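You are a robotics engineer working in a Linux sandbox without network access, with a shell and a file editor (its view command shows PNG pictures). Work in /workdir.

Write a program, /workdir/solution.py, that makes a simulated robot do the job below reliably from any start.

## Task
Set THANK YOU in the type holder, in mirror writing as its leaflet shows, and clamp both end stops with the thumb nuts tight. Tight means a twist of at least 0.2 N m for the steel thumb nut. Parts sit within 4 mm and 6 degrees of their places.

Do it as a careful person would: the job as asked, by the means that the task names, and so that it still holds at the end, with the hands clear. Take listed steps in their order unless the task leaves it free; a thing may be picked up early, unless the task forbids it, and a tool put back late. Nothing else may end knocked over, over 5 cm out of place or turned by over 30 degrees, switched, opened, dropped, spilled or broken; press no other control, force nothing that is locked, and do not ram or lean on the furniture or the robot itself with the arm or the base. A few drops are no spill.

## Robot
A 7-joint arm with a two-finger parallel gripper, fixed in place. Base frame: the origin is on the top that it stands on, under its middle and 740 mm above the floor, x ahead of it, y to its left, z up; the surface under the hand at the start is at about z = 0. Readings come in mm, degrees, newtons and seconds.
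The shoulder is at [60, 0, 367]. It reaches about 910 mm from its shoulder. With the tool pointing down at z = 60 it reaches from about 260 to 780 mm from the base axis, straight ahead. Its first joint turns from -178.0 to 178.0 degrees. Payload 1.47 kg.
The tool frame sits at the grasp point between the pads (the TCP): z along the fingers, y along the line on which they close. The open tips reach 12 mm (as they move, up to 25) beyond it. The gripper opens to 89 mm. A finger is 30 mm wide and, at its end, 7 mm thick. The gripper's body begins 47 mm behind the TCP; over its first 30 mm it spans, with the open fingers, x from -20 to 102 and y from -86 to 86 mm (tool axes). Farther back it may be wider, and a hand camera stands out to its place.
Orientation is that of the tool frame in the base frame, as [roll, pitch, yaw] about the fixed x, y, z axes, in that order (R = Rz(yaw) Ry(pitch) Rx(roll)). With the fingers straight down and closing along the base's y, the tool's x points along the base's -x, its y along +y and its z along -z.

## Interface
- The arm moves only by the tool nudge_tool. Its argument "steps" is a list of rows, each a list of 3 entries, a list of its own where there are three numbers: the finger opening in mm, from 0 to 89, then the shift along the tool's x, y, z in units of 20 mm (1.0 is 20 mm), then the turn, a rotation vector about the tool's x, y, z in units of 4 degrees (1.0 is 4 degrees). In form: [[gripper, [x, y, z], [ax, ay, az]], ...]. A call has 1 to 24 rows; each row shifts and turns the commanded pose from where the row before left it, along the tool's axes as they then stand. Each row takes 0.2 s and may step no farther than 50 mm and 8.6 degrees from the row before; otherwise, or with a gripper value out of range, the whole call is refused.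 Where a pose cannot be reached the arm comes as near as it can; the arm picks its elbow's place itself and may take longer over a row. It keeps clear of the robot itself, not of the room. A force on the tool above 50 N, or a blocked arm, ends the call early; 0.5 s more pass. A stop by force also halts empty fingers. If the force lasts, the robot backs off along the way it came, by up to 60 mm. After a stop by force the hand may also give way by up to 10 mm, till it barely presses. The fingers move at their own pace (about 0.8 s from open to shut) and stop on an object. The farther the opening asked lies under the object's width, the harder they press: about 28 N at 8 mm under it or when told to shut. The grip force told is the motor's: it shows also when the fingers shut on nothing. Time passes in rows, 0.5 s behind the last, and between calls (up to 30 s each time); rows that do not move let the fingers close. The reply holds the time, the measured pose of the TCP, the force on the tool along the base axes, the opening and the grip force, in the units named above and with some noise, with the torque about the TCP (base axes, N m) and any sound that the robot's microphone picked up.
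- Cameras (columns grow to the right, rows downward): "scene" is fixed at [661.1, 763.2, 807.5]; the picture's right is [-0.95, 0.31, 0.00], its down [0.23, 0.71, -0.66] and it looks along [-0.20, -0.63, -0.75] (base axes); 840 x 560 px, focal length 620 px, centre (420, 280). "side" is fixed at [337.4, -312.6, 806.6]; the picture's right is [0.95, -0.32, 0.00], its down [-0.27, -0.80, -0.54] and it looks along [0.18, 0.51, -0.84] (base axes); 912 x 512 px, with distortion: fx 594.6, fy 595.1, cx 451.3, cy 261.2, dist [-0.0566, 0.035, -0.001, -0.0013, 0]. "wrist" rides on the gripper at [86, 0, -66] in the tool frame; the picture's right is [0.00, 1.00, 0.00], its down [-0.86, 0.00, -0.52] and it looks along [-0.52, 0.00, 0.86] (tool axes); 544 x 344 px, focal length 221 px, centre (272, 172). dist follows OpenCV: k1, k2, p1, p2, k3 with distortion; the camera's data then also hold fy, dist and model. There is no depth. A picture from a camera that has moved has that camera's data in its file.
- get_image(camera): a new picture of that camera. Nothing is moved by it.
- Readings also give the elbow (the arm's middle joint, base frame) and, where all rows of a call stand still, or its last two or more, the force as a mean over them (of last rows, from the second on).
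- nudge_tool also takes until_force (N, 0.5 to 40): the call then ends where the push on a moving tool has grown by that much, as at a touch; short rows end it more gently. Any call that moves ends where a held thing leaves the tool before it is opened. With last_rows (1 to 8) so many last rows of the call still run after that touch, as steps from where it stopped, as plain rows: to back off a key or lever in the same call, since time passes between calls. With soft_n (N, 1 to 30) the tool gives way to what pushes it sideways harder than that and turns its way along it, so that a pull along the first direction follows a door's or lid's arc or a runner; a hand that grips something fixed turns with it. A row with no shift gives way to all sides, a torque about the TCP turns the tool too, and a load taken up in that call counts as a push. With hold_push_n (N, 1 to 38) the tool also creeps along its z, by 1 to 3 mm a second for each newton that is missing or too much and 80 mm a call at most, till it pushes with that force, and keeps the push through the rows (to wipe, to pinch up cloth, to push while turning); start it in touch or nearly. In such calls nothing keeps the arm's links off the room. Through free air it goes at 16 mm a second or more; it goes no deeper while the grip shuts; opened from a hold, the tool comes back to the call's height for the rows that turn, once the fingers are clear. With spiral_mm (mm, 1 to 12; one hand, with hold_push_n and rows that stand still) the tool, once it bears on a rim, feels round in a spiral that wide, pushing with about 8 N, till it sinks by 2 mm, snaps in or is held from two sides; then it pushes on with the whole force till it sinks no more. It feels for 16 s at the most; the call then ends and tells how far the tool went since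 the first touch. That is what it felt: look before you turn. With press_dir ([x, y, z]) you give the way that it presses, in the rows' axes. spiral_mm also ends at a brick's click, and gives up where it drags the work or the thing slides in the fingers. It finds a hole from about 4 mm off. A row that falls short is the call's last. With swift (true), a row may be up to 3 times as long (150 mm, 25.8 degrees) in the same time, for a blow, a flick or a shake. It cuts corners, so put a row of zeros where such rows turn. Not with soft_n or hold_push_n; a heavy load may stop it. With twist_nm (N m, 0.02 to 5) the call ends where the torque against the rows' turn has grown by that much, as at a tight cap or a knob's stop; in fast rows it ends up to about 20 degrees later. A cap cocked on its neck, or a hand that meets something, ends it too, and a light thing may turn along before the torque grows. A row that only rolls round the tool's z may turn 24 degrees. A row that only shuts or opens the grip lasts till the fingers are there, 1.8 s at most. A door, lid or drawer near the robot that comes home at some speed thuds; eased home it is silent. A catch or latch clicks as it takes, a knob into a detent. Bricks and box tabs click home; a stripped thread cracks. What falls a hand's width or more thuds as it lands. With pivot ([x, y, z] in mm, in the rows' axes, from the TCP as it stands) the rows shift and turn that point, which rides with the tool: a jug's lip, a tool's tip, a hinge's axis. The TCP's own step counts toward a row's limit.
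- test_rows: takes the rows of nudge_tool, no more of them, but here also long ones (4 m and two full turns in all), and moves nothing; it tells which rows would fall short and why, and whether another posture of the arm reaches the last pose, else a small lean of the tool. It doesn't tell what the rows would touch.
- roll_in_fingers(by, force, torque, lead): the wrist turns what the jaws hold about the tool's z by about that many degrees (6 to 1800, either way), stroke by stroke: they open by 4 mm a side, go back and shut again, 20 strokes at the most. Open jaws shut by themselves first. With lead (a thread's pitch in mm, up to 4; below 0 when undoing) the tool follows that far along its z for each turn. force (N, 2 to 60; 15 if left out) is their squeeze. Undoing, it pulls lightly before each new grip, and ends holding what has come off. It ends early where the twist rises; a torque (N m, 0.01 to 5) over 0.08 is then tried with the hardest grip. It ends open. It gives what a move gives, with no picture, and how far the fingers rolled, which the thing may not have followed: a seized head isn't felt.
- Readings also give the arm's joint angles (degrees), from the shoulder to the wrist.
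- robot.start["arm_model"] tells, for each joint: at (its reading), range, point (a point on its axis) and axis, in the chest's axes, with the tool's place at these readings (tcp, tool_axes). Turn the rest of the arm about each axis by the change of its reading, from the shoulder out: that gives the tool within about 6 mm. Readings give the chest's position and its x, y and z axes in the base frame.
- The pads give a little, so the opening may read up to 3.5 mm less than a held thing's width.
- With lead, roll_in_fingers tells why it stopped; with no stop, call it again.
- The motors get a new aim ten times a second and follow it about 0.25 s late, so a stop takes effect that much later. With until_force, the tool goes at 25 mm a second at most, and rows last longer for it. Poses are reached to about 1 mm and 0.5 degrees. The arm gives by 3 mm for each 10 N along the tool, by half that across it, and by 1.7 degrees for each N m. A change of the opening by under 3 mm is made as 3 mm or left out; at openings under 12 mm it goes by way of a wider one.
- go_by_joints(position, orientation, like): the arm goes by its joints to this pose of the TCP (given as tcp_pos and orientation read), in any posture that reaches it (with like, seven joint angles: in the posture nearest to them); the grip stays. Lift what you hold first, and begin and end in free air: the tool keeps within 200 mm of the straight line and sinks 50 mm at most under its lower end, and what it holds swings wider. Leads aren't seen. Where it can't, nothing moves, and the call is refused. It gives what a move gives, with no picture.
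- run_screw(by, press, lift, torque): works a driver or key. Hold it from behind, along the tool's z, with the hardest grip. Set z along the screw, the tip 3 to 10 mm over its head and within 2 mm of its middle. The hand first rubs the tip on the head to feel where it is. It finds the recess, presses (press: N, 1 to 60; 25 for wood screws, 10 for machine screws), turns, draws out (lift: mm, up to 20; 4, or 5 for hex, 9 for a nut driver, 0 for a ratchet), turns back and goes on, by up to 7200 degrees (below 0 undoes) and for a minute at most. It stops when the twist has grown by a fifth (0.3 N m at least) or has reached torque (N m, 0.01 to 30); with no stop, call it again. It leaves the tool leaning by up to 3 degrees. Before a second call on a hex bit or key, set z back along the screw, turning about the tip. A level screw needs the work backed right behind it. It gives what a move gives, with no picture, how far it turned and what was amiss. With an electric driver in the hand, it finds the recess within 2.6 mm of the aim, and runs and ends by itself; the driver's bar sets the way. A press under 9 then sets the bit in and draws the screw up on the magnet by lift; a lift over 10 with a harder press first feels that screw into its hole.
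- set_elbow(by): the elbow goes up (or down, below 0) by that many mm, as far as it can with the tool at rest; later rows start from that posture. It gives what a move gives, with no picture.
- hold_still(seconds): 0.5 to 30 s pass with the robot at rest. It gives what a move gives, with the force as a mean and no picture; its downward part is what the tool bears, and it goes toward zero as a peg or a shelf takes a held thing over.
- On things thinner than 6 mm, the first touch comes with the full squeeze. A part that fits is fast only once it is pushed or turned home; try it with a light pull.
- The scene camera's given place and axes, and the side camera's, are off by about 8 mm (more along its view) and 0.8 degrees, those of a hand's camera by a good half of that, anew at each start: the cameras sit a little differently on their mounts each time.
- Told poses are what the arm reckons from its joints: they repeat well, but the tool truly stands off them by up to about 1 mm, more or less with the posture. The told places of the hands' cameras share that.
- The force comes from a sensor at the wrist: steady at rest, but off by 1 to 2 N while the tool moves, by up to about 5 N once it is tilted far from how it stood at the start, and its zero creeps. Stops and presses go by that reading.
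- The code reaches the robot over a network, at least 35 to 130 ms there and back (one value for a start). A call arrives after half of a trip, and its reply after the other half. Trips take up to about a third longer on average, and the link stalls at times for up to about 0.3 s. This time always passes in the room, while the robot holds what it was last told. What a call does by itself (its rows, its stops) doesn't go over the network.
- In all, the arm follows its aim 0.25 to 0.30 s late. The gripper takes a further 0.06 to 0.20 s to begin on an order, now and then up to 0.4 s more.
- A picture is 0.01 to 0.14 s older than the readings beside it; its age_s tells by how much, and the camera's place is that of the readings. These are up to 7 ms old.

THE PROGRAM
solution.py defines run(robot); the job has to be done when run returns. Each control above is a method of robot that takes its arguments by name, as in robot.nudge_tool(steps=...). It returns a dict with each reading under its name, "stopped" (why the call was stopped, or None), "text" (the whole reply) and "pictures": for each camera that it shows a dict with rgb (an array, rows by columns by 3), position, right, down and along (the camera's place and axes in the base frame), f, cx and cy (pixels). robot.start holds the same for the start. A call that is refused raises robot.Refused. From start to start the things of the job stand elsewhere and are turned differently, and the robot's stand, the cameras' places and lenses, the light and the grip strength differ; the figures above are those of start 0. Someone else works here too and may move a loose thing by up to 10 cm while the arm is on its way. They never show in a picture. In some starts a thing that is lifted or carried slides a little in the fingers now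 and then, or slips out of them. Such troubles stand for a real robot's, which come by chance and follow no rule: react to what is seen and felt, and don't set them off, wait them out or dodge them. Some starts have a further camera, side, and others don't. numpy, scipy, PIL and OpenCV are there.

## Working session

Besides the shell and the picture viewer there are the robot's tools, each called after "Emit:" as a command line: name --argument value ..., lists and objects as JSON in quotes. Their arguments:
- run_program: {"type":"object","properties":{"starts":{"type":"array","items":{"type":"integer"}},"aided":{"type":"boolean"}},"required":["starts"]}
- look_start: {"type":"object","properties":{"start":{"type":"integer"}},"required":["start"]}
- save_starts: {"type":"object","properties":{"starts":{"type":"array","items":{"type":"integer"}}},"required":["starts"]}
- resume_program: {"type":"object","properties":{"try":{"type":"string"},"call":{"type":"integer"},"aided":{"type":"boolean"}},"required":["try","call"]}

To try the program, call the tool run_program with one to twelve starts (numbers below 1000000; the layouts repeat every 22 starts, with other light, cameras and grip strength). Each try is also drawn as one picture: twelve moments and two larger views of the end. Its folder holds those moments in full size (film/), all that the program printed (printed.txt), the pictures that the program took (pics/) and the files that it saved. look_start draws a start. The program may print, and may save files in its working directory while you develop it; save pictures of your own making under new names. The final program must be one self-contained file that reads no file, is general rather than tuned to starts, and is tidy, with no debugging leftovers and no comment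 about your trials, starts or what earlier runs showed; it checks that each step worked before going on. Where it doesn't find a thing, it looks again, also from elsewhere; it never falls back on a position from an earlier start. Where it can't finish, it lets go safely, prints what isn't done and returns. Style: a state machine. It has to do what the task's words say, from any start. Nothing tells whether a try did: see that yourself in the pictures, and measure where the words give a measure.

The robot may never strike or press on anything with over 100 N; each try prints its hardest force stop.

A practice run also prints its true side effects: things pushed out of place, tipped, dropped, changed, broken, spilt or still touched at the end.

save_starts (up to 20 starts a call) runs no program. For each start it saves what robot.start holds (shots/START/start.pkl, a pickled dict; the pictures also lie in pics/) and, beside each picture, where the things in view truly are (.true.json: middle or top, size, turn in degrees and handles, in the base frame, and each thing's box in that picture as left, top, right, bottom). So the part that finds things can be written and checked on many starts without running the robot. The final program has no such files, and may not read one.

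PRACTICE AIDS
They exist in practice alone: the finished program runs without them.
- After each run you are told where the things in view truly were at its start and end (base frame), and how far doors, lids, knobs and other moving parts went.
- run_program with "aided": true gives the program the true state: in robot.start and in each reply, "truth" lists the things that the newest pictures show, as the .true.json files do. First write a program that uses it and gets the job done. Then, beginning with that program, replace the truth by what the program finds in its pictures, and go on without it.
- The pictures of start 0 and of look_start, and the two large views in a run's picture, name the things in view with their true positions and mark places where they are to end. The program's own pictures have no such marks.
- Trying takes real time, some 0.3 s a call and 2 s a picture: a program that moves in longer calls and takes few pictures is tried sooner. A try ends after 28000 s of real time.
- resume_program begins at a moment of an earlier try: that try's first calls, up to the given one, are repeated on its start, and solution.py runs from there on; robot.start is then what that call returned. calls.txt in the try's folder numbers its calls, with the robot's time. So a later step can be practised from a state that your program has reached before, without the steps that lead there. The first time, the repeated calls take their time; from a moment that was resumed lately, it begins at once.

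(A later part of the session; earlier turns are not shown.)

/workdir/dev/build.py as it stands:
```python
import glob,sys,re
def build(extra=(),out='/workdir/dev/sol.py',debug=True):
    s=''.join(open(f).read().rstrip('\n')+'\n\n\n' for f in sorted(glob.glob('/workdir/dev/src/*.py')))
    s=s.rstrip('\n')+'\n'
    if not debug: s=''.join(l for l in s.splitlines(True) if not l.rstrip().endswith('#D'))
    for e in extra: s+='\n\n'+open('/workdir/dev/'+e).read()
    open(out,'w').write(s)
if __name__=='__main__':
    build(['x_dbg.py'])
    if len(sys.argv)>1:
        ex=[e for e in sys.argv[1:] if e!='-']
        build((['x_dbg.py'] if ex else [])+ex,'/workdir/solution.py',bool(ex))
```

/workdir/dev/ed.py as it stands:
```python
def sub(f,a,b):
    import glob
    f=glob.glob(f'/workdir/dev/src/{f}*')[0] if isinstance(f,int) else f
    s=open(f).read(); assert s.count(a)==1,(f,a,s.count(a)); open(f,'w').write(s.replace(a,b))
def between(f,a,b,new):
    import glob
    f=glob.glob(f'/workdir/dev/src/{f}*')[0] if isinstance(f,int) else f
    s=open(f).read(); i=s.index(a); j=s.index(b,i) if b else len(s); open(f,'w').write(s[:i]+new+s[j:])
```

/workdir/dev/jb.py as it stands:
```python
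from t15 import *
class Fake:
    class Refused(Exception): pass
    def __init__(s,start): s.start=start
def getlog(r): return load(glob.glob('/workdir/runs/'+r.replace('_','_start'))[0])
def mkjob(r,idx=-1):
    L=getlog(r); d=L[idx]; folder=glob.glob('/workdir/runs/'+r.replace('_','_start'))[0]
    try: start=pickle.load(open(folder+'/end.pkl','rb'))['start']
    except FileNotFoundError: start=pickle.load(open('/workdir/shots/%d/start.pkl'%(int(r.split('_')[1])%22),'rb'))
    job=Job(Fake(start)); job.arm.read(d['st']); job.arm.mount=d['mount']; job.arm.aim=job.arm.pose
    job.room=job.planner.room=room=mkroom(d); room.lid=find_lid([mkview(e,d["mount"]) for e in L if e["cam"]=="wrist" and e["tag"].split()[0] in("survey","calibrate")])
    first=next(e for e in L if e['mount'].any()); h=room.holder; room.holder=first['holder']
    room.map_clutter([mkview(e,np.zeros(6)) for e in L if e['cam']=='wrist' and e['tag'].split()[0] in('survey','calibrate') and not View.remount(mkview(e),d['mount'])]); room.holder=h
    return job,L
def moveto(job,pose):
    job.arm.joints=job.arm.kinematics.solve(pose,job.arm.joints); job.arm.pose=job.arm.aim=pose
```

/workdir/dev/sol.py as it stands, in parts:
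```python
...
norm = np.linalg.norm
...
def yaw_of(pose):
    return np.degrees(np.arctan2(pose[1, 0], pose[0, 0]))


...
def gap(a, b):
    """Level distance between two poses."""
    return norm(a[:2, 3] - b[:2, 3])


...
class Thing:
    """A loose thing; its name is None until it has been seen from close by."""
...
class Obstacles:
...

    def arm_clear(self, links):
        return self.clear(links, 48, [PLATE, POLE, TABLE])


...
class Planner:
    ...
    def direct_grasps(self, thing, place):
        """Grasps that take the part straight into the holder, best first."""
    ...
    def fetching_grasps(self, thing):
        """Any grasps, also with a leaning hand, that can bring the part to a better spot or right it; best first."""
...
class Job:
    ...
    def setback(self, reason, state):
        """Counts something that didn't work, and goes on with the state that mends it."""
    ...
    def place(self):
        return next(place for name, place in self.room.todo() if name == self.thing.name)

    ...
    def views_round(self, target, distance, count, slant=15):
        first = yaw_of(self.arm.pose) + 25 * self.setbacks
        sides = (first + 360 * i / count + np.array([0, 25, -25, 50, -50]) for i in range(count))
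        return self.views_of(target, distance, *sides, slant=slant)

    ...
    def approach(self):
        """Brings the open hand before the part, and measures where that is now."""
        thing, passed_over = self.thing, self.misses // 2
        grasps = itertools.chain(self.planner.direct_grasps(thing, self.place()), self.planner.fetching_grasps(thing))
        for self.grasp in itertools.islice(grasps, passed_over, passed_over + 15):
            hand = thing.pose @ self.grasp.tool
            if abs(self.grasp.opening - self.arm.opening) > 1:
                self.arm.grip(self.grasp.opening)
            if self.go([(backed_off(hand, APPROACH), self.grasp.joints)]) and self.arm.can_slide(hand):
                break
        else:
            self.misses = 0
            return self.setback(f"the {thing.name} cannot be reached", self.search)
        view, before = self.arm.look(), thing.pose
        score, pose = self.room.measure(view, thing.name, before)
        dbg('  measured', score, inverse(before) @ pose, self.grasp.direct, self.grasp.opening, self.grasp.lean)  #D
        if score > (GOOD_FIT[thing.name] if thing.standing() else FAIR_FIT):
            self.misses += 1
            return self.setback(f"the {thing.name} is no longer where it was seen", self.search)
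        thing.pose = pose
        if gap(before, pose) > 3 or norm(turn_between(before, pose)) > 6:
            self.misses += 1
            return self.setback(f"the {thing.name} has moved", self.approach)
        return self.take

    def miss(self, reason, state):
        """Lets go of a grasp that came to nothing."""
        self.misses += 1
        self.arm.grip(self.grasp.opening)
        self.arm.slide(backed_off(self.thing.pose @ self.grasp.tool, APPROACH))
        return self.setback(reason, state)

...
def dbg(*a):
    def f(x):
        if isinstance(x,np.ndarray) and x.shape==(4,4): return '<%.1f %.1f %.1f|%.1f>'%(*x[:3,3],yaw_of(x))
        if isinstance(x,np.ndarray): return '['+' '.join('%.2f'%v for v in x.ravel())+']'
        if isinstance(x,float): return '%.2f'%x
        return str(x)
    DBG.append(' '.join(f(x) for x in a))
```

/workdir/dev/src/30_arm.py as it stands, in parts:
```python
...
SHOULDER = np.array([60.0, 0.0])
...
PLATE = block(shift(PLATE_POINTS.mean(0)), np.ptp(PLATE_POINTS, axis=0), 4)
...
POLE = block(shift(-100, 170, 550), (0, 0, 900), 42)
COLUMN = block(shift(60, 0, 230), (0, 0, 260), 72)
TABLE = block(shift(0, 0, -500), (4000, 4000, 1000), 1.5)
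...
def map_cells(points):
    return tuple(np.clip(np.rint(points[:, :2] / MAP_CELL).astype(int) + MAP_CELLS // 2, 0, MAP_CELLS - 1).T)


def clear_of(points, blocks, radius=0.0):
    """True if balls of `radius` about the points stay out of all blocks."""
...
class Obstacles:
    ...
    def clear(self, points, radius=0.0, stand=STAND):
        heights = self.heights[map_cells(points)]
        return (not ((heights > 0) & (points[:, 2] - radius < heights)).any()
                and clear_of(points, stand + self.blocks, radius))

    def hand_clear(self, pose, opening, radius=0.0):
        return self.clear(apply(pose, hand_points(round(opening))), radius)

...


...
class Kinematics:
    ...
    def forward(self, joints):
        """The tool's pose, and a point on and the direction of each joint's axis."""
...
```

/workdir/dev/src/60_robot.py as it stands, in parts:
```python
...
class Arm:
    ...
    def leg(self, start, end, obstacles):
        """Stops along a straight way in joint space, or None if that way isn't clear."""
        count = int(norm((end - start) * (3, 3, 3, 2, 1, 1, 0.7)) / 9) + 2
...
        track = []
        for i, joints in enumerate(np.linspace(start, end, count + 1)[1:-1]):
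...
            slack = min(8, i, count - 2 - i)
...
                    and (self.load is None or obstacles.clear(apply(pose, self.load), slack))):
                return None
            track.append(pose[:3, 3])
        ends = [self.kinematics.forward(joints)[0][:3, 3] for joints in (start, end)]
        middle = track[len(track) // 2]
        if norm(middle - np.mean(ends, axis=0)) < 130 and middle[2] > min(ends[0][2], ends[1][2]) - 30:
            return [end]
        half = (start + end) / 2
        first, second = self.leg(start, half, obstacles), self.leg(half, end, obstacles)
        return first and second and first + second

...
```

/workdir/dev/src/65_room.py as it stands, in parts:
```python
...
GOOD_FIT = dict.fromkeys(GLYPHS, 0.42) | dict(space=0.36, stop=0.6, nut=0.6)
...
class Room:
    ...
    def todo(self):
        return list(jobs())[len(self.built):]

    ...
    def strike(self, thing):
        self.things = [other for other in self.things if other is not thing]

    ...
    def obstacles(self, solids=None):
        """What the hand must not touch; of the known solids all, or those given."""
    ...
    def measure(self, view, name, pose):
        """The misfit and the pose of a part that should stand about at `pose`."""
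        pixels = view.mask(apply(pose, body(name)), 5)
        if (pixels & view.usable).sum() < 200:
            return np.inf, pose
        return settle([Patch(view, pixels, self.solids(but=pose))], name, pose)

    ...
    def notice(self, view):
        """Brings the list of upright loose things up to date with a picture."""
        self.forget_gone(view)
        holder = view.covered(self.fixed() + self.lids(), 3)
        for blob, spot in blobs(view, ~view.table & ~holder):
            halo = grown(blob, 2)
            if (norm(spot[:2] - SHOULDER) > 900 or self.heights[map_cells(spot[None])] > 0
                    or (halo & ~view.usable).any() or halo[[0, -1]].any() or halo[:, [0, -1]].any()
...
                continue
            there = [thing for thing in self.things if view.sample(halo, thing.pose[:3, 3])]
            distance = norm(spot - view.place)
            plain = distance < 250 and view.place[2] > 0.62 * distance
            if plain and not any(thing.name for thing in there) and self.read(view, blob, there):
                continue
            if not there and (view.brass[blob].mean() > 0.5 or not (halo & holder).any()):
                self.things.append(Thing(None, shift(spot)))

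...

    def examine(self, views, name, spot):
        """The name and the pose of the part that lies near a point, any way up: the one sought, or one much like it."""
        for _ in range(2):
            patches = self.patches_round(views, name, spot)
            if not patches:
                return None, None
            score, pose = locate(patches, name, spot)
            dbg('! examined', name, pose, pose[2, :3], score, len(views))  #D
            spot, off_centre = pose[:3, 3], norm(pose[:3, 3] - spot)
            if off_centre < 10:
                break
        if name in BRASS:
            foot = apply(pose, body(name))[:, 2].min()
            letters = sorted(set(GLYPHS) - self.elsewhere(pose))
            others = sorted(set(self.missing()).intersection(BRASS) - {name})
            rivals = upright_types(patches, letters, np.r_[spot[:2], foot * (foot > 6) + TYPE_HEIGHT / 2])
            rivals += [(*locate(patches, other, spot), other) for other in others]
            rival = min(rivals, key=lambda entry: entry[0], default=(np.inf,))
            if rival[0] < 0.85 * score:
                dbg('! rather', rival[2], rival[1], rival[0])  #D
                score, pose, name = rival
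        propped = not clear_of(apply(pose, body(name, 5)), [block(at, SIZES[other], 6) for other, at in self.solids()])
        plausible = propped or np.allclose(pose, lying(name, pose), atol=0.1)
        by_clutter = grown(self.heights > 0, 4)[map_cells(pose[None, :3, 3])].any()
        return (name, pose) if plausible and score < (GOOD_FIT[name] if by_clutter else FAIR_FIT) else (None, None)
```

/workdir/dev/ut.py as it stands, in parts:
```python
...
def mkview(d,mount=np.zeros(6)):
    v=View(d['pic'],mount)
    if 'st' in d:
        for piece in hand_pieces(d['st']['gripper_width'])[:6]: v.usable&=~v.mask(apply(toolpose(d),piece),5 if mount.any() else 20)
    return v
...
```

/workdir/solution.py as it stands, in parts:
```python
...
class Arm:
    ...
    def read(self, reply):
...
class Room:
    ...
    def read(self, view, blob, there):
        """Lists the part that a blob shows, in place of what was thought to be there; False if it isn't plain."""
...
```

```bash
cd /workdir/dev; cat src/20_parts.py src/55_fallen.py; ls /workdir; ls /workdir/*/ | head -30
```

```text
# ---------------------------------------------------------------- the things of the job

# A part's frame lies in its middle: x along the channel, y towards the top of the letter, z up.
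LETTER_WIDTHS = dict(T=16, H=16, A=18, N=16, K=18, Y=17, O=18, U=16, E=16, R=17, V=18)
TYPE_HEIGHT = 23
SIZES = {name: (width, 21, TYPE_HEIGHT) for name, width in LETTER_WIDTHS.items()}
SIZES.update(space=(14, 21, 19), stop=(52, 21, 15), nut=(26, 26, 13))
PARTS, BRASS = tuple(SIZES), (*LETTER_WIDTHS, "space")
EITHER_WAY_UP = ("space", "stop")
STOP_HOLE, HOLE_RADIUS, RELIEF = 12, 3.6, 1.5
COLLAR_RADIUS, COLLAR_HEIGHT = 7, 3  # under the nut's knurled disc

# Outlines of the raised letters as seen on the types, in tenths of a mm. E, R and V are not used.
GLYPHS = dict(
    T="-70,82 70,82 70,52 18,52 18,-82 -18,-82 -18,52 -70,52",
    H="-71,82 -34,82 -34,19 34,19 34,82 71,82 71,-82 34,-82 34,-13 -34,-13 -34,-82 -71,-82",
    A="-80,-82 -21,82 21,82 80,-82 43,-82 30,-42 -30,-42 -43,-82 | -21,-12 0,52 21,-12",
    N="-71,-82 -71,82 -36,82 -36,-42 28,82 71,82 71,-82 36,-82 36,40 -27,-82",
    K="76,82 39,82 39,12 -30,82 -70,82 -5,12 -78,-82 -36,-82 22,-10 39,-24 39,-82 76,-82",
    Y="-76,82 -38,82 0,16 38,82 76,82 19,-14 19,-82 -19,-82 -19,-14",
    O="0,83 30,78 55,64 74,38 81,0 74,-38 55,-64 30,-78 0,-83 -30,-78 -55,-64 -74,-38 -81,0 -74,38 -55,64 -30,78"
      " | 0,54 24,48 39,30 45,0 39,-30 24,-48 0,-54 -24,-48 -39,-30 -45,0 -39,30 -24,48",
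    U="-71,82 -35,82 -35,-26 -25,-46 0,-54 25,-46 35,-26 35,82 71,82 71,-28 61,-57 38,-76 0,-83 -38,-76 -61,-57"
      " -71,-28",
    E="-68,-82 -68,-52 31,-52 31,-14 -56,-14 -56,16 31,16 31,52 -63,52 -63,82 68,82 68,-82",
    R="75,82 -25,82 -54,70 -68,42 -66,15 -54,-2 -35,-13 -77,-82 -37,-82 0,-19 38,-19 38,-82 75,-82"
      " | 38,54 38,8 -14,9 -31,22 -31,40 -16,53",
    V="-79,82 -42,82 0,-49 42,82 79,82 18,-82 -18,-82")

# The holder's frame lies on the table under its middle, with x along the channel.
HOLDER_SIZE, HOLDER_BEVEL = (265, 68, 12), 0.45
CHANNEL_FLOOR, STUD_X = 20, 114.7
SIZES.update(lid=(200, 130, 25), lettering=(170, 36, 25))  # the stamped proof that lies beside the leaflet
SIZES.update(base=HOLDER_SIZE, floor=(150.6, 22, 8), wall=(150.6, 5.8, 15), rail=(265, 4, 4), stud=(6, 6, 25))
HOLDER_PIECES = [("base", shift(0, 0, 6)), ("floor", shift(0, 0, 16))] + [
    (name, turn(Z, end) @ shift(middle)) for end in (0, 180)
    for name, middle in (("wall", (0, 13.9, 19.5)), ("rail", (0, 13, 14)), ("stud", (STUD_X, 0, 24.5)))]


def jobs():
    """(part, its place in the holder's frame), in the leaflet's order. The line runs right to left."""
    line = ["T", "H", "A", "N", "K", "space", "Y", "O", "U"]
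    play = 0.2
    edge = (sum(SIZES[name][0] + play for name in line) - play) / 2
    for name in line:
        width, _, height = SIZES[name]
        yield name, shift(edge - width / 2, 0, CHANNEL_FLOOR + height / 2)
        edge -= width + play
    for end in (0, 180):
        yield "stop", turn(Z, end) @ shift(STUD_X - STOP_HOLE, 0, HOLDER_SIZE[2] + SIZES["stop"][2] / 2)
    for end in (0, 180):
        yield "nut", turn(Z, end) @ shift(STUD_X, 0, HOLDER_SIZE[2] + SIZES["stop"][2] + SIZES["nut"][2] / 2)


@functools.lru_cache(maxsize=None)
def body(name, count=2):
    """Points throughout a part, so many along each side."""
    points = grid(*[np.linspace(-side / 2, side / 2, count) for side in SIZES[name]])
    if name == "nut":
        rim = [apply(turn(Z, angle), points[:count] * (1, 0, 1)) for angle in range(0, 360, 30)]
        points = np.vstack([points * (0.6, 0.6, 1), *rim])
    return points


def uprightness(name, pose):
    return abs(pose[2, 2]) if name in EITHER_WAY_UP else pose[2, 2]


def turns_to_right(name, pose):
    """How many quarter turns it takes to stand a part upright."""
    return round(np.degrees(np.arccos(np.clip(uprightness(name, pose), -1, 1))) / 90)


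class Thing:
    """A loose thing; its name is None until it has been seen from close by."""

    def __init__(self, name, pose):
        self.name, self.pose = name, pose
        self.looks = 0

    def standing(self):
        """True if it stands on the table the right way up."""
        return uprightness(self.name, self.pose) > 0.999 and abs(self.pose[2, 3] - SIZES[self.name][2] / 2) < 1


def lying(name, pose):
    """The pose tipped onto the nearest face, on the table."""
    axis = abs(pose[2, :3]).argmax()
    up = pose[:3, axis] * np.sign(pose[2, axis])
    level = shift(pose[:2, 3], SIZES[name][axis] / 2)
    level[:3, :3] = Rotation.align_vectors([Z], [up])[0].as_matrix() @ pose[:3, :3]
    return level


def tumbled(pose, values):
    """The pose shifted, and turned about its middle, by six values."""
    moved = shift(pose[:3, 3] + values[:3])
    moved[:3, :3] = Rotation.from_rotvec(4 * values[3:], degrees=True).as_matrix() @ pose[:3, :3]
    return moved


def turned_over(pose, rotations):
    for rotation in rotations.as_matrix():
        other = pose.copy()
        other[:3, :3] = pose[:3, :3] @ rotation
        yield other


def locate(patches, name, spot):
    """The misfit and the pose of a part that lies near a point, any way up."""
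    def best(poses, count):
        return sorted(poses, key=lambda pose: misfit(patches, name, pose))[:count]

    def refined(poses, rounds):
        found = [fit(patches, name, functools.partial(tumbled, pose), 6, rounds) for pose in poses]
        return sorted(found, key=lambda entry: entry[0])

    def guesses(point):
        level = [spun(pose, yaw) for pose in turned_over(shift(point), quarter_turns) for yaw in range(0, 90, 15)]
        return best(level, 5) + best(turned_over(shift(point), Rotation.random(200, random_state=1)), 3)

    quarter_turns = Rotation.create_group("O")
    found = refined(guesses(spot), 5)
    found = refined([found[0][1], *guesses(found[0][1][:3, 3])], 5)
    found = refined(turned_over(found[0][1], quarter_turns), 2)
    score, pose = refined([pose for _, pose in found[:4]], 8)[0]
    rest = pose
    if name == "nut":
        # It is round, so its y may as well be level; and it shows so little contrast that all its rests are tried.
        pose = pose @ turn(Z, np.degrees(np.arctan2(pose[2, 1], pose[2, 0])))
        on_rim = (lying(name, flat(*pose[:2, 3], yaw) @ turn(Y, 90)) for yaw in range(0, 360, 15))
        rests = (rest @ turn(X, flip) for rest in [flat(*pose[:2, 3]), *best(on_rim, 3)] for flip in (0, 180))
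        _, rest = min((settle(patches, name, lying(name, rest), 4) for rest in [pose, *rests]),
                      key=lambda entry: entry[0])
    level_score, level = settle(patches, name, lying(name, rest))
    tipped = lying(name, pose)
    if level_score < 1.12 * score or norm(turn_between(pose, tipped)) < 10 and abs(pose - tipped)[2, 3] < 4:
        score, pose = level_score, level
    return score, pose @ turn(X, 180 * (name in EITHER_WAY_UP and pose[2, 2] < 0))


def has_slid(before, pixels, after):
    """True if the edges within these pixels have moved between two pictures from the hand."""
    smooth = (cv2.GaussianBlur(np.sqrt(view.rgb), (0, 0), 0.8) for view in (before, after))
    first, second = (np.sqrt(norm(cv2.Sobel(image, cv2.CV_32F, 0, 1), axis=2)) for image in smooth)
    rows, columns = np.nonzero(pixels & before.usable)
    match = {by: np.corrcoef(first[rows, columns], second[rows + by, columns])[0, 1] for by in range(-15, 16)}
    moved = max(match, key=match.get)
    dbg('  slide', moved, match[moved])  #D
    return abs(moved) > 1 or match[moved] < 0.5
dev
pics
runs
shots
solution.py
start0
/workdir/dev/:
AV.pkl
M.pkl
a.png
b.png
base.py
build.py
cal0.py
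cal1.py
d0.npy
d1.npy
ed.py
exp_common.py
fails0.pkl
fails1.pkl
jb.py
kin0.py
lay.py
leaf.pkl
m0.png
m1.png
m2.png
m2.py
m3.png
mont.py
o0.txt
o1.txt
p103.pkl
sm.py
sol.py
```

```bash
cd /workdir/dev; diff -rq src src_bak_055; cp -r src src_bak_056c
cat > /tmp/e1.py <<'EOF'
import sys; sys.path.insert(0,'/workdir/dev')
from ed import *
# (d) no phantoms on the robot's own stand
sub(65,"""            if (norm(spot[:2] - SHOULDER) > 900 or self.heights[map_cells(spot[None])] > 0
                    or (halo & ~view.usable).any() or halo[[0, -1]].any() or halo[:, [0, -1]].any()):
""","""            if (norm(spot[:2] - SHOULDER) > 900 or self.heights[map_cells(spot[None])] > 0
                    or (halo & ~view.usable).any() or halo[[0, -1]].any() or halo[:, [0, -1]].any()
                    or not clear_of(np.linspace(view.place, spot, 25), [PLATE, COLUMN])):
""")
# (e) a way out of a posture that is close to the stand already
sub(30,"""    def arm_clear(self, links):
        return self.clear(links, 48, [PLATE, POLE, TABLE])
""","""    def arm_clear(self, links, stand=(PLATE, POLE)):
        return self.clear(links, 48, [*stand, TABLE])
""")
sub(60,"""        track = []
        for i, joints in enumerate(np.linspace(start, end, count + 1)[1:-1]):
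            pose = self.kinematics.forward(joints)[0]
            slack = min(8, i, count - 2 - i)
            if not (obstacles.hand_clear(pose, self.width, slack) and obstacles.arm_clear(self.kinematics.links(joints))
""","""        # An arm that is close to its stand already must be able to get away; the robot keeps clear of itself.
        stand = [part for part in (PLATE, POLE) if clear_of(self.kinematics.links(start), [part], 48)]
        track = []
        for i, joints in enumerate(np.linspace(start, end, count + 1)[1:-1]):
            pose, links = self.kinematics.forward(joints)[0], self.kinematics.links(joints)
            slack = min(8, i, count - 2 - i)
            if not (obstacles.hand_clear(pose, self.width, slack) and obstacles.arm_clear(links, stand)
""")
EOF
python3 /tmp/e1.py; cat src/50_shapes.py | sed -n 1,203p; cat t15.py | head -60
```

```text
Files src/50_shapes.py and src_bak_055/50_shapes.py differ
Files src/55_fallen.py and src_bak_055/55_fallen.py differ
# ---------------------------------------------------------------- measuring parts

SQUARE = ((1, 1), (-1, 1), (-1, -1), (1, -1))
FACE_CORNERS = {(axis, side > 0): np.roll([(side, a, b * side) for a, b in SQUARE], axis, 1)
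                for axis in range(3) for side in (1, -1)}


@functools.lru_cache(maxsize=None)
def glyph_image(name, blur):
    """The letter's face at 10 pixels a mm, with its middle at (150, 150)."""
    image = np.zeros((301, 301), np.float32)
    outlines = [[pair.split(",") for pair in outline.split()] for outline in GLYPHS[name].split("|")]
    cv2.fillPoly(image, [np.array(outline).astype(np.int32) + 150 for outline in outlines], 1)
    return cv2.GaussianBlur(image, (0, 0), blur)


def soft(depth):
    """How much of a pixel is covered that lies this many pixels inside an edge."""
    return 0.5 + 0.5 * np.tanh(depth / 0.9)


def grown(mask, pixels):
    return cv2.dilate(mask.astype(np.uint8), np.ones((2 * pixels + 1,) * 2)) > 0


def spun(pose, degrees):
    """The pose turned about the vertical through it."""
    return shift(pose[:3, 3]) @ turn(Z, degrees) @ shift(-pose[:3, 3]) @ pose


class Patch:
    """Some pixels of a picture, to which a part is fitted: it is drawn in free colours among the known solids."""

    CHANNELS = np.array([[0.12, 1.0, 0.3], [0.12, -0.82, 0.3], [0.12, 0.0, -0.6]], np.float32)

    def __init__(self, view, mask, solids=()):
        self.view = view
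        rows, columns = (index[::len(index) // 2500 + 1] for index in np.nonzero(mask & view.usable))
        self.pixels = np.c_[columns, rows].astype(float)
        colours = view.rgb @ self.CHANNELS
        self.colours = colours[rows, columns]
        rays = np.c_[(self.pixels - view.middle) / view.focal, np.ones(len(rows))] @ view.pose[:3, :3].T
        self.rays = rays / norm(rays, axis=1, keepdims=True)
        self.ramps = ((self.pixels - self.pixels.mean(0)) / 20).T
        self.floor = view.place - self.rays * view.place[2] / np.minimum(self.rays[:, 2:], -0.01)

        # What lies round the patch, shadows and all, is carried on into it.
        around = np.dstack([colours, np.ones(mask.shape, np.float32)]) * (~mask & view.usable)[..., None]
        around = (cv2.GaussianBlur(around, (19, 19), 3) + 1e-3 * cv2.blur(around, (61, 61)))[rows, columns]
        backdrop = [np.ones(len(rows)), *(around[:, :3] / (around[:, 3:] + 1e-12) / 20).T, *self.ramps]
        drawn = [entry for entry in (self.draw(*solid) for solid in solids) if entry[0].sum() > 10]
        self.depth = np.full(len(rows), np.inf)
        for cover, layers, depth in drawn:
            shows = np.prod([1 - other * (nearer < depth) for other, _, nearer in drawn], axis=0)
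            backdrop += [layer * shows for layer in layers if layer @ shows > 5]
            self.depth = np.where(cover > 0.5, np.minimum(self.depth, depth), self.depth)
        self.backdrop = np.array(backdrop)
        self.contrast = norm(self.unexplained(self.backdrop))

    def unexplained(self, design):
        colours = np.linalg.solve(design @ design.T + 0.01 * np.eye(len(design)), design @ self.colours)
        return (self.colours - design.T @ colours).ravel()

    def cover_by(self, pose, points):
        """The pixels' cover by the outline of a convex cloud of points."""
        corners = self.view.project(apply(pose, points))
        corners = corners[cv2.convexHull(corners.astype(np.float32), returnPoints=False)[:, 0]]
        inward = (np.roll(corners, -1, 0) - corners)[:, ::-1] * (-1, 1)
        inward /= norm(inward, axis=1, keepdims=True) + 1e-9
        return soft((self.pixels @ inward.T - (corners * inward).sum(1)).min(1))

    def draw_nut(self, pose, eye):
        """The pixels' cover by the nut's rim, by the wall of its collar, and by its flats."""
        radius, _, top = np.array(SIZES["nut"]) / 2
        under = COLLAR_HEIGHT - top
        disc = self.cover_by(pose, circles(radius, under, top))
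        face = self.cover_by(pose, circles(radius - 0.4, top if eye[2] > top else under)) * (not under <= eye[2] <= top)
        collar = self.cover_by(pose, circles(COLLAR_RADIUS, -top, under)) * (1 - disc * (eye[2] > under))
        foot = self.cover_by(pose, circles(COLLAR_RADIUS, -top)) * (eye[2] < -top)
        return [(disc - face) * (1 - collar), collar - foot, face * (1 - collar) + foot]

    def draw(self, name, pose):
        """The pixels' cover by a solid, by each of its faces (largest first) and marks, and its distance."""
        half = np.array(SIZES[name]) / 2
        eye, rays = apply(inverse(pose), self.view.place), self.rays @ pose[:3, :3] + 1e-9
        scale = self.view.focal / norm(eye)
        depth = ((-np.sign(rays) * half - eye) / rays).max(1)
        on_top = eye[:2] + rays[:, :2] * (np.sign(eye[2]) * half[2] - eye[2]) / rays[:, 2:]
        if name == "nut":
            faces = self.draw_nut(pose, eye)
        else:
            drop = RELIEF * Z / 2 * (name in GLYPHS)
            faces = [np.zeros(len(rays))] if (abs(eye) <= half).all() else []
            for axis in np.nonzero(abs(eye) > half)[0]:
                sights = FACE_CORNERS[axis, eye[axis] > 0] * (half - drop) - drop - eye
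                inward = np.cross(sights[[1, 2, 3, 0]], sights)
                faces.append(soft(rays @ (inward.T * self.view.focal / norm(inward, axis=1))).prod(1))
        layers = sorted(faces, key=lambda cover: -cover.sum())
        if name in ("nut", "stop") and abs(eye[2]) > half[2]:
            hole = (STOP_HOLE * (name == "stop"), 0)
            layers.append(soft((HOLE_RADIUS - norm(on_top - hole, axis=1)) * scale))
        if name in GLYPHS:
            places = np.clip(on_top[None] * 10 + 150, 0, 300).astype(np.float32)
            glyph = cv2.remap(glyph_image(name, round(7 / scale) + 1), places, None, cv2.INTER_LINEAR)[0]
            layers.append((faces[-1] - glyph) * (eye[2] > half[2]))
        return sum(faces), layers, depth

    def errors(self, name, pose):
        cover, layers, depth = self.draw(name, pose)
        shows = soft(self.depth + 3 - depth)
        behind = 1 - cover * shows
        floor = abs(apply(inverse(pose), self.floor))
        if name == "nut":
            floor = np.c_[norm(floor[:, :2], axis=1), 0 * floor[:, 1], floor[:, 2]]
        shadow = np.exp(-norm(np.maximum(floor - np.array(SIZES[name]) / 2, 0), axis=1) / 4)
        design = [self.backdrop * behind, shadow * behind, np.array(layers) * shows, self.ramps * layers[0] * shows]
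        # The ground round a raised letter is black, not brass.
        ground = np.maximum(layers[-1], 0) * shows * (name in GLYPHS)
        too_yellow = max(0, ground @ (self.colours[:, 2] - 22)) / np.sqrt(ground.sum() + 1)
        return np.append(self.unexplained(np.vstack(design)), too_yellow)


def misfit(patches, name, pose):
    """What share of the patches' contrast a part leaves unexplained."""
    return norm([norm(patch.errors(name, pose)) for patch in patches]) / norm([patch.contrast for patch in patches])


def fit(patches, name, posed, freedoms, rounds=6):
    """The misfit and the pose of the best among posed(values), from values of zero on."""
    def errors_at(values):
        pose = posed(values)
        return np.concatenate([patch.errors(name, pose) for patch in patches])

    values = np.zeros(freedoms)
    errors = errors_at(values)
    for _ in range(rounds):
        slopes = np.array([errors_at(values + 0.1 * unit) - errors for unit in np.eye(freedoms)]) / 0.1
        step = -np.linalg.solve(slopes @ slopes.T + 60 * np.eye(freedoms), slopes @ errors)
        errors, values = min(((errors_at(tried), tried) for tried in (values + step, values + 2.5 * step)),
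                             key=lambda entry: norm(entry[0]))
        if norm(step) < 0.03:
            break
    return norm(errors) / norm([patch.contrast for patch in patches]), posed(values)


def settle(patches, name, pose, freedoms=3):
    """Fits a part that may be shifted and turned on its support; a fourth freedom is its height."""
    turns = name != "nut" or abs(pose[2, 2]) < 0.9
    return fit(patches, name, lambda v: shift(v[0], v[1], v[3:].sum()) @ spun(pose, 2 * v[2] * turns), freedoms)


def upright_types(patches, names, middle):
    """The (misfit, pose, name) of the likeliest among these types, standing with their middle about here."""
    guesses = [(name, flat(*middle[:2], yaw, middle[2])) for name in names for yaw in range(0, 360, 15)]
    likeliest = sorted(guesses, key=lambda guess: misfit(patches, *guess))[:8]
    return [(*settle(patches, name, pose), name) for name, pose in likeliest]


def recognise(patch):
    """The (misfit, pose, name) of each reading of a patch as an upright part, best first."""
    view, middle = patch.view, patch.pixels.mean(0)
    readings = upright_types([patch], GLYPHS, view.point_at(middle, TYPE_HEIGHT / 2))
    for name, yaws in (("nut", (0,)), ("stop", range(0, 180, 12)), ("space", range(0, 180, 15))):
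        height = SIZES[name][2]
        guesses = [flat(*view.point_at(middle, height * share)[:2], yaw, height / 2)
                   for share in (0.5, 0.75, 1) for yaw in yaws]
        readings.append((*settle([patch], name, min(guesses, key=lambda pose: misfit([patch], name, pose))), name))
        if name == "stop":
            readings.append((*settle([patch], name, spun(readings[-1][1], 180)), name))
    return sorted(readings, key=lambda entry: entry[0])


def likeness(view, name, pose):
    """How well the picture shows the top of a part within 3 mm of this pose, 1 at best."""
    width, depth, height = SIZES[name]
    top = grid(np.linspace(-0.45, 0.45, 17) * width, np.linspace(-0.45, 0.45, 17) * depth, (height / 2,))
    if name == "stop":
        # Its inner half alone: the nut covers the rest.
        return view.sample(view.black, apply(pose, top * (0.35, 0.7, 1) - 14 * X)).mean()
    if name not in GLYPHS:
        return view.sample(view.grey if name == "nut" else view.brass, apply(pose, top * (0.7, 0.7, 1))).mean()
    face = glyph_image(name, 5)[tuple((top[:, 1::-1] * 10 + 150).astype(int).T)]
    seen = [view.sample(view.rgb[..., 0], apply(pose, top + offset))
            for offset in grid(np.arange(-3, 3.1, 0.5), np.arange(-2, 2.1, 0.5), (0,))]
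    return max(np.corrcoef(face, values + 1e-3 * top[:, 0])[0, 1] for values in seen)


def blobs(view, pixels):
    """(mask, place on the table) of each lump among these pixels that is about as large as a part."""
    solid = (pixels & view.usable).astype(np.uint8)
    for operation in (cv2.MORPH_CLOSE, cv2.MORPH_OPEN):
        solid = cv2.morphologyEx(solid, operation, np.ones((3, 3)))
    count, labels, stats, middles = cv2.connectedComponentsWithStats(solid)
    inside = cv2.distanceTransform(solid, cv2.DIST_L2, 3)
    for label in range(1, count):
        spot = view.point_at(middles[label], 10)
        depth = (spot - view.place) @ view.pose[:3, 2]
        area = stats[label, cv2.CC_STAT_AREA] * (depth / view.focal) ** 2 * depth / norm(spot - view.place)
        if 100 < area < 3500 and stats[label, cv2.CC_STAT_AREA] > 25:
            if inside[labels == label].max() * depth / view.focal > 4:
                yield labels == label, spot


# offline test of locate on logged examine triples
from ut import *
def cases(r):
    L=load(glob.glob('/workdir/runs/'+r.replace('_','_start'))[0]); i=0
    while i<len(L):
        if L[i]['tag'].startswith('examine'):
            j=i
            while j<len(L) and j<i+3 and L[j]['tag']==L[i]['tag']: j+=1
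            yield i,L[i:j]; i=j
        else: i+=1
def mkroom(d):
    room=Room(); room.holder=d['holder']; room.leaflet=d['leaflet']; room.built=list(jobs())[:d['built']]; room.things=[Thing(*t) for t in d['things']]; return room
if __name__=='__main__':
  import sol
  for r in sys.argv[1:]:
    for i,ds in cases(r):
        name=ds[0]['tag'].split()[1]; room=mkroom(ds[0]); views=[mkview(d,d['mount']) for d in ds]
        rays=[(v.place,apply(toolpose(d),apply(turn(Y,-18),Z))-toolpose(d)[:3,3]) for v,d in zip(views,ds)]; A=sum(np.eye(3)-np.outer(r,r) for p,r in rays); b=sum((np.eye(3)-np.outer(r,r))@p for p,r in rays); g=apply(toolpose(ds[0]),Arm.CAMERA+140*apply(turn(Y,-18),Z)); aim=np.linalg.solve(A+1e-3*np.eye(3),b+1e-3*g)
        ts=[t for d in ds for t in d['truth'] if short(t['name'])==name]
        t=min(ts,key=lambda t:norm(np.array(t['centre'])-aim)) if ts else None
        t0=time.time(); spot=(room.find_strays(views,name,aim,40)+[aim])[0]; t1=time.time()
        score,pose=room.examine(views,name,spot)
        tilt=np.degrees(np.arccos(np.clip(pose[2,2],-1,1)))
        err=pose[:3,3]-t['centre'] if t else np.zeros(3)
        bad=t is None or norm(err)>2.5 or abs(tilt-t['tilt'])>8 and (len(name)==1 or abs(180-tilt-t['tilt'])>8)
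        print(r,i,name,'score %.2f'%score,'spot',(spot-t['centre']).round() if t else None,'err',err.round(1),'tilt %.0f'%tilt,t and t['tilt'],'yaw %.0f'%yaw_of(pose),t and t['yaw'],'t %.1f %.1f'%(t1-t0,time.time()-t1),'BAD'*bool(bad),flush=True)
```

```bash
cd /workdir/dev; cat > /tmp/e2.py <<'EOF'
import sys; sys.path.insert(0,'/workdir/dev')
from ed import *
sub(30,"""    def arm_clear(self, links, stand=(PLATE, POLE)):
        return self.clear(links, 48, [*stand, TABLE])
""","""    def arm_clear(self, links, off_stand=True):
        return self.clear(links, 48, [PLATE, POLE, TABLE] if off_stand else [TABLE])
""")
between(60,"        # An arm that is close to its stand already","                    and (self.load is None or","""        # An arm that is close to its stand already must be able to get away from it.
        track, off_stand = [], obstacles.arm_clear(self.kinematics.links(start))
        for i, joints in enumerate(np.linspace(start, end, count + 1)[1:-1]):
            pose, links = self.kinematics.forward(joints)[0], self.kinematics.links(joints)
            slack, off_stand = min(8, i, count - 2 - i), off_stand or obstacles.arm_clear(links)
            if not (obstacles.hand_clear(pose, self.width, slack) and obstacles.arm_clear(links, off_stand)
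""")
# (a) neighbours that a falling part has knocked
sub(65,"""    def examine(self, views, name, spot):
""","""    def neighbours(self, thing):
        \"\"\"The known parts close to one, the nearest first.\"\"\"
        others = [other for other in self.things if other.name and 0 < gap(other.pose, thing.pose) < 70]
        return sorted(others, key=lambda other: gap(other.pose, thing.pose))

    def remeasure(self, views, thing):
        \"\"\"Finds a part anew if the pictures don't show it as it is listed.\"\"\"
        if np.median([self.measure(view, thing.name, thing.pose)[0] for view in views]) > GOOD_FIT[thing.name]:
            self.strike(thing)
            name, pose = self.examine(views, thing.name, thing.pose[:3, 3])
            dbg('! remeasured', thing.name, thing.pose, name, pose)  #D
            self.things.append(Thing(name, pose) if name == thing.name else thing)

    def examine(self, views, name, spot):
""")
sub(80,"""        thing, passed_over = self.thing, self.misses // 2
        grasps = itertools.chain(self.planner.direct_grasps(thing, self.place()), self.planner.fetching_grasps(thing))
""","""        thing, passed_over = self.thing, self.misses // 2
        direct = self.planner.direct_grasps(thing, self.place()) if thing.name == self.room.todo()[0][0] else []
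        grasps = itertools.chain(direct, self.planner.fetching_grasps(thing))
""")
sub(80,"""            return self.setback(f"the {thing.name} cannot be reached", self.search)
""","""            return self.setback(f"the {thing.name} cannot be reached", self.free_up)
""")
sub(80,"""    def miss(self, reason, state):
""","""    def free_up(self):
        \"\"\"Looks at what hems a part in; a neighbour that is needed anyway may be put aside.\"\"\"
        near = self.room.neighbours(self.thing)
        views = self.views_round(self.thing.pose[:3, 3], 150, 3, slant=30) if near else []
        for other in near if views else ():
            self.room.remeasure(views, other)
        if not any(self.planner.fetching_grasps(self.thing)):
            for other in self.room.neighbours(self.thing):
                if other.name in dict(self.room.todo()) and any(self.planner.fetching_grasps(other)):
                    self.thing = other
                    return self.approach
        return self.search

    def miss(self, reason, state):
""")
EOF
python3 /tmp/e2.py; python3 build.py; cat > t66.py <<'EOF'
from jb import *
job,L=mkjob('056_136',101)
R=job.room
sp=[t for t in R.things if t.name=='space'][0]
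def n(): return len(list(itertools.islice(job.planner.fetching_grasps(sp),10)))
vs=[mkview(L[i],L[i]['mount']) for i in (97,98,99)]
print('before',n(),[(t.name,t.pose[:3,3].round().tolist(),round(yaw_of(t.pose)),any(job.planner.fetching_grasps(t))) for t in R.neighbours(sp)])
for t in R.neighbours(sp): R.remeasure(vs,t)
print('after',n(),[(t.name,t.pose[:3,3].round().tolist(),round(yaw_of(t.pose))) for t in R.neighbours(sp)])
print([(t['name'],t['centre'],t['yaw']) for t in L[99]['truth'] if norm(np.array(t['centre'])-sp.pose[:3,3])<80])
EOF
timeout 500 python3 t66.py
```

```text
before 0 [('V', [-9.0, -200.0, 12.0], 180, True), ('nut', [-17.0, -252.0, 6.0], 0, True), ('nut', [59.0, -224.0, 6.0], 0, True)]
after 10 [('V', [-12.0, -191.0, 12.0], -158), ('nut', [-21.0, -250.0, 6.0], 54), ('nut', [59.0, -224.0, 6.0], 0)]
[('brass space', [4.0, -218.0, 7.0], 111.0), ('steel thumb nut', [59.0, -223.0, 7.0], -44.0), ('steel thumb nut', [-21.0, -249.0, 7.0], 18.0), ('letter v type', [-13.0, -191.0, 12.0], -158.0)]
```

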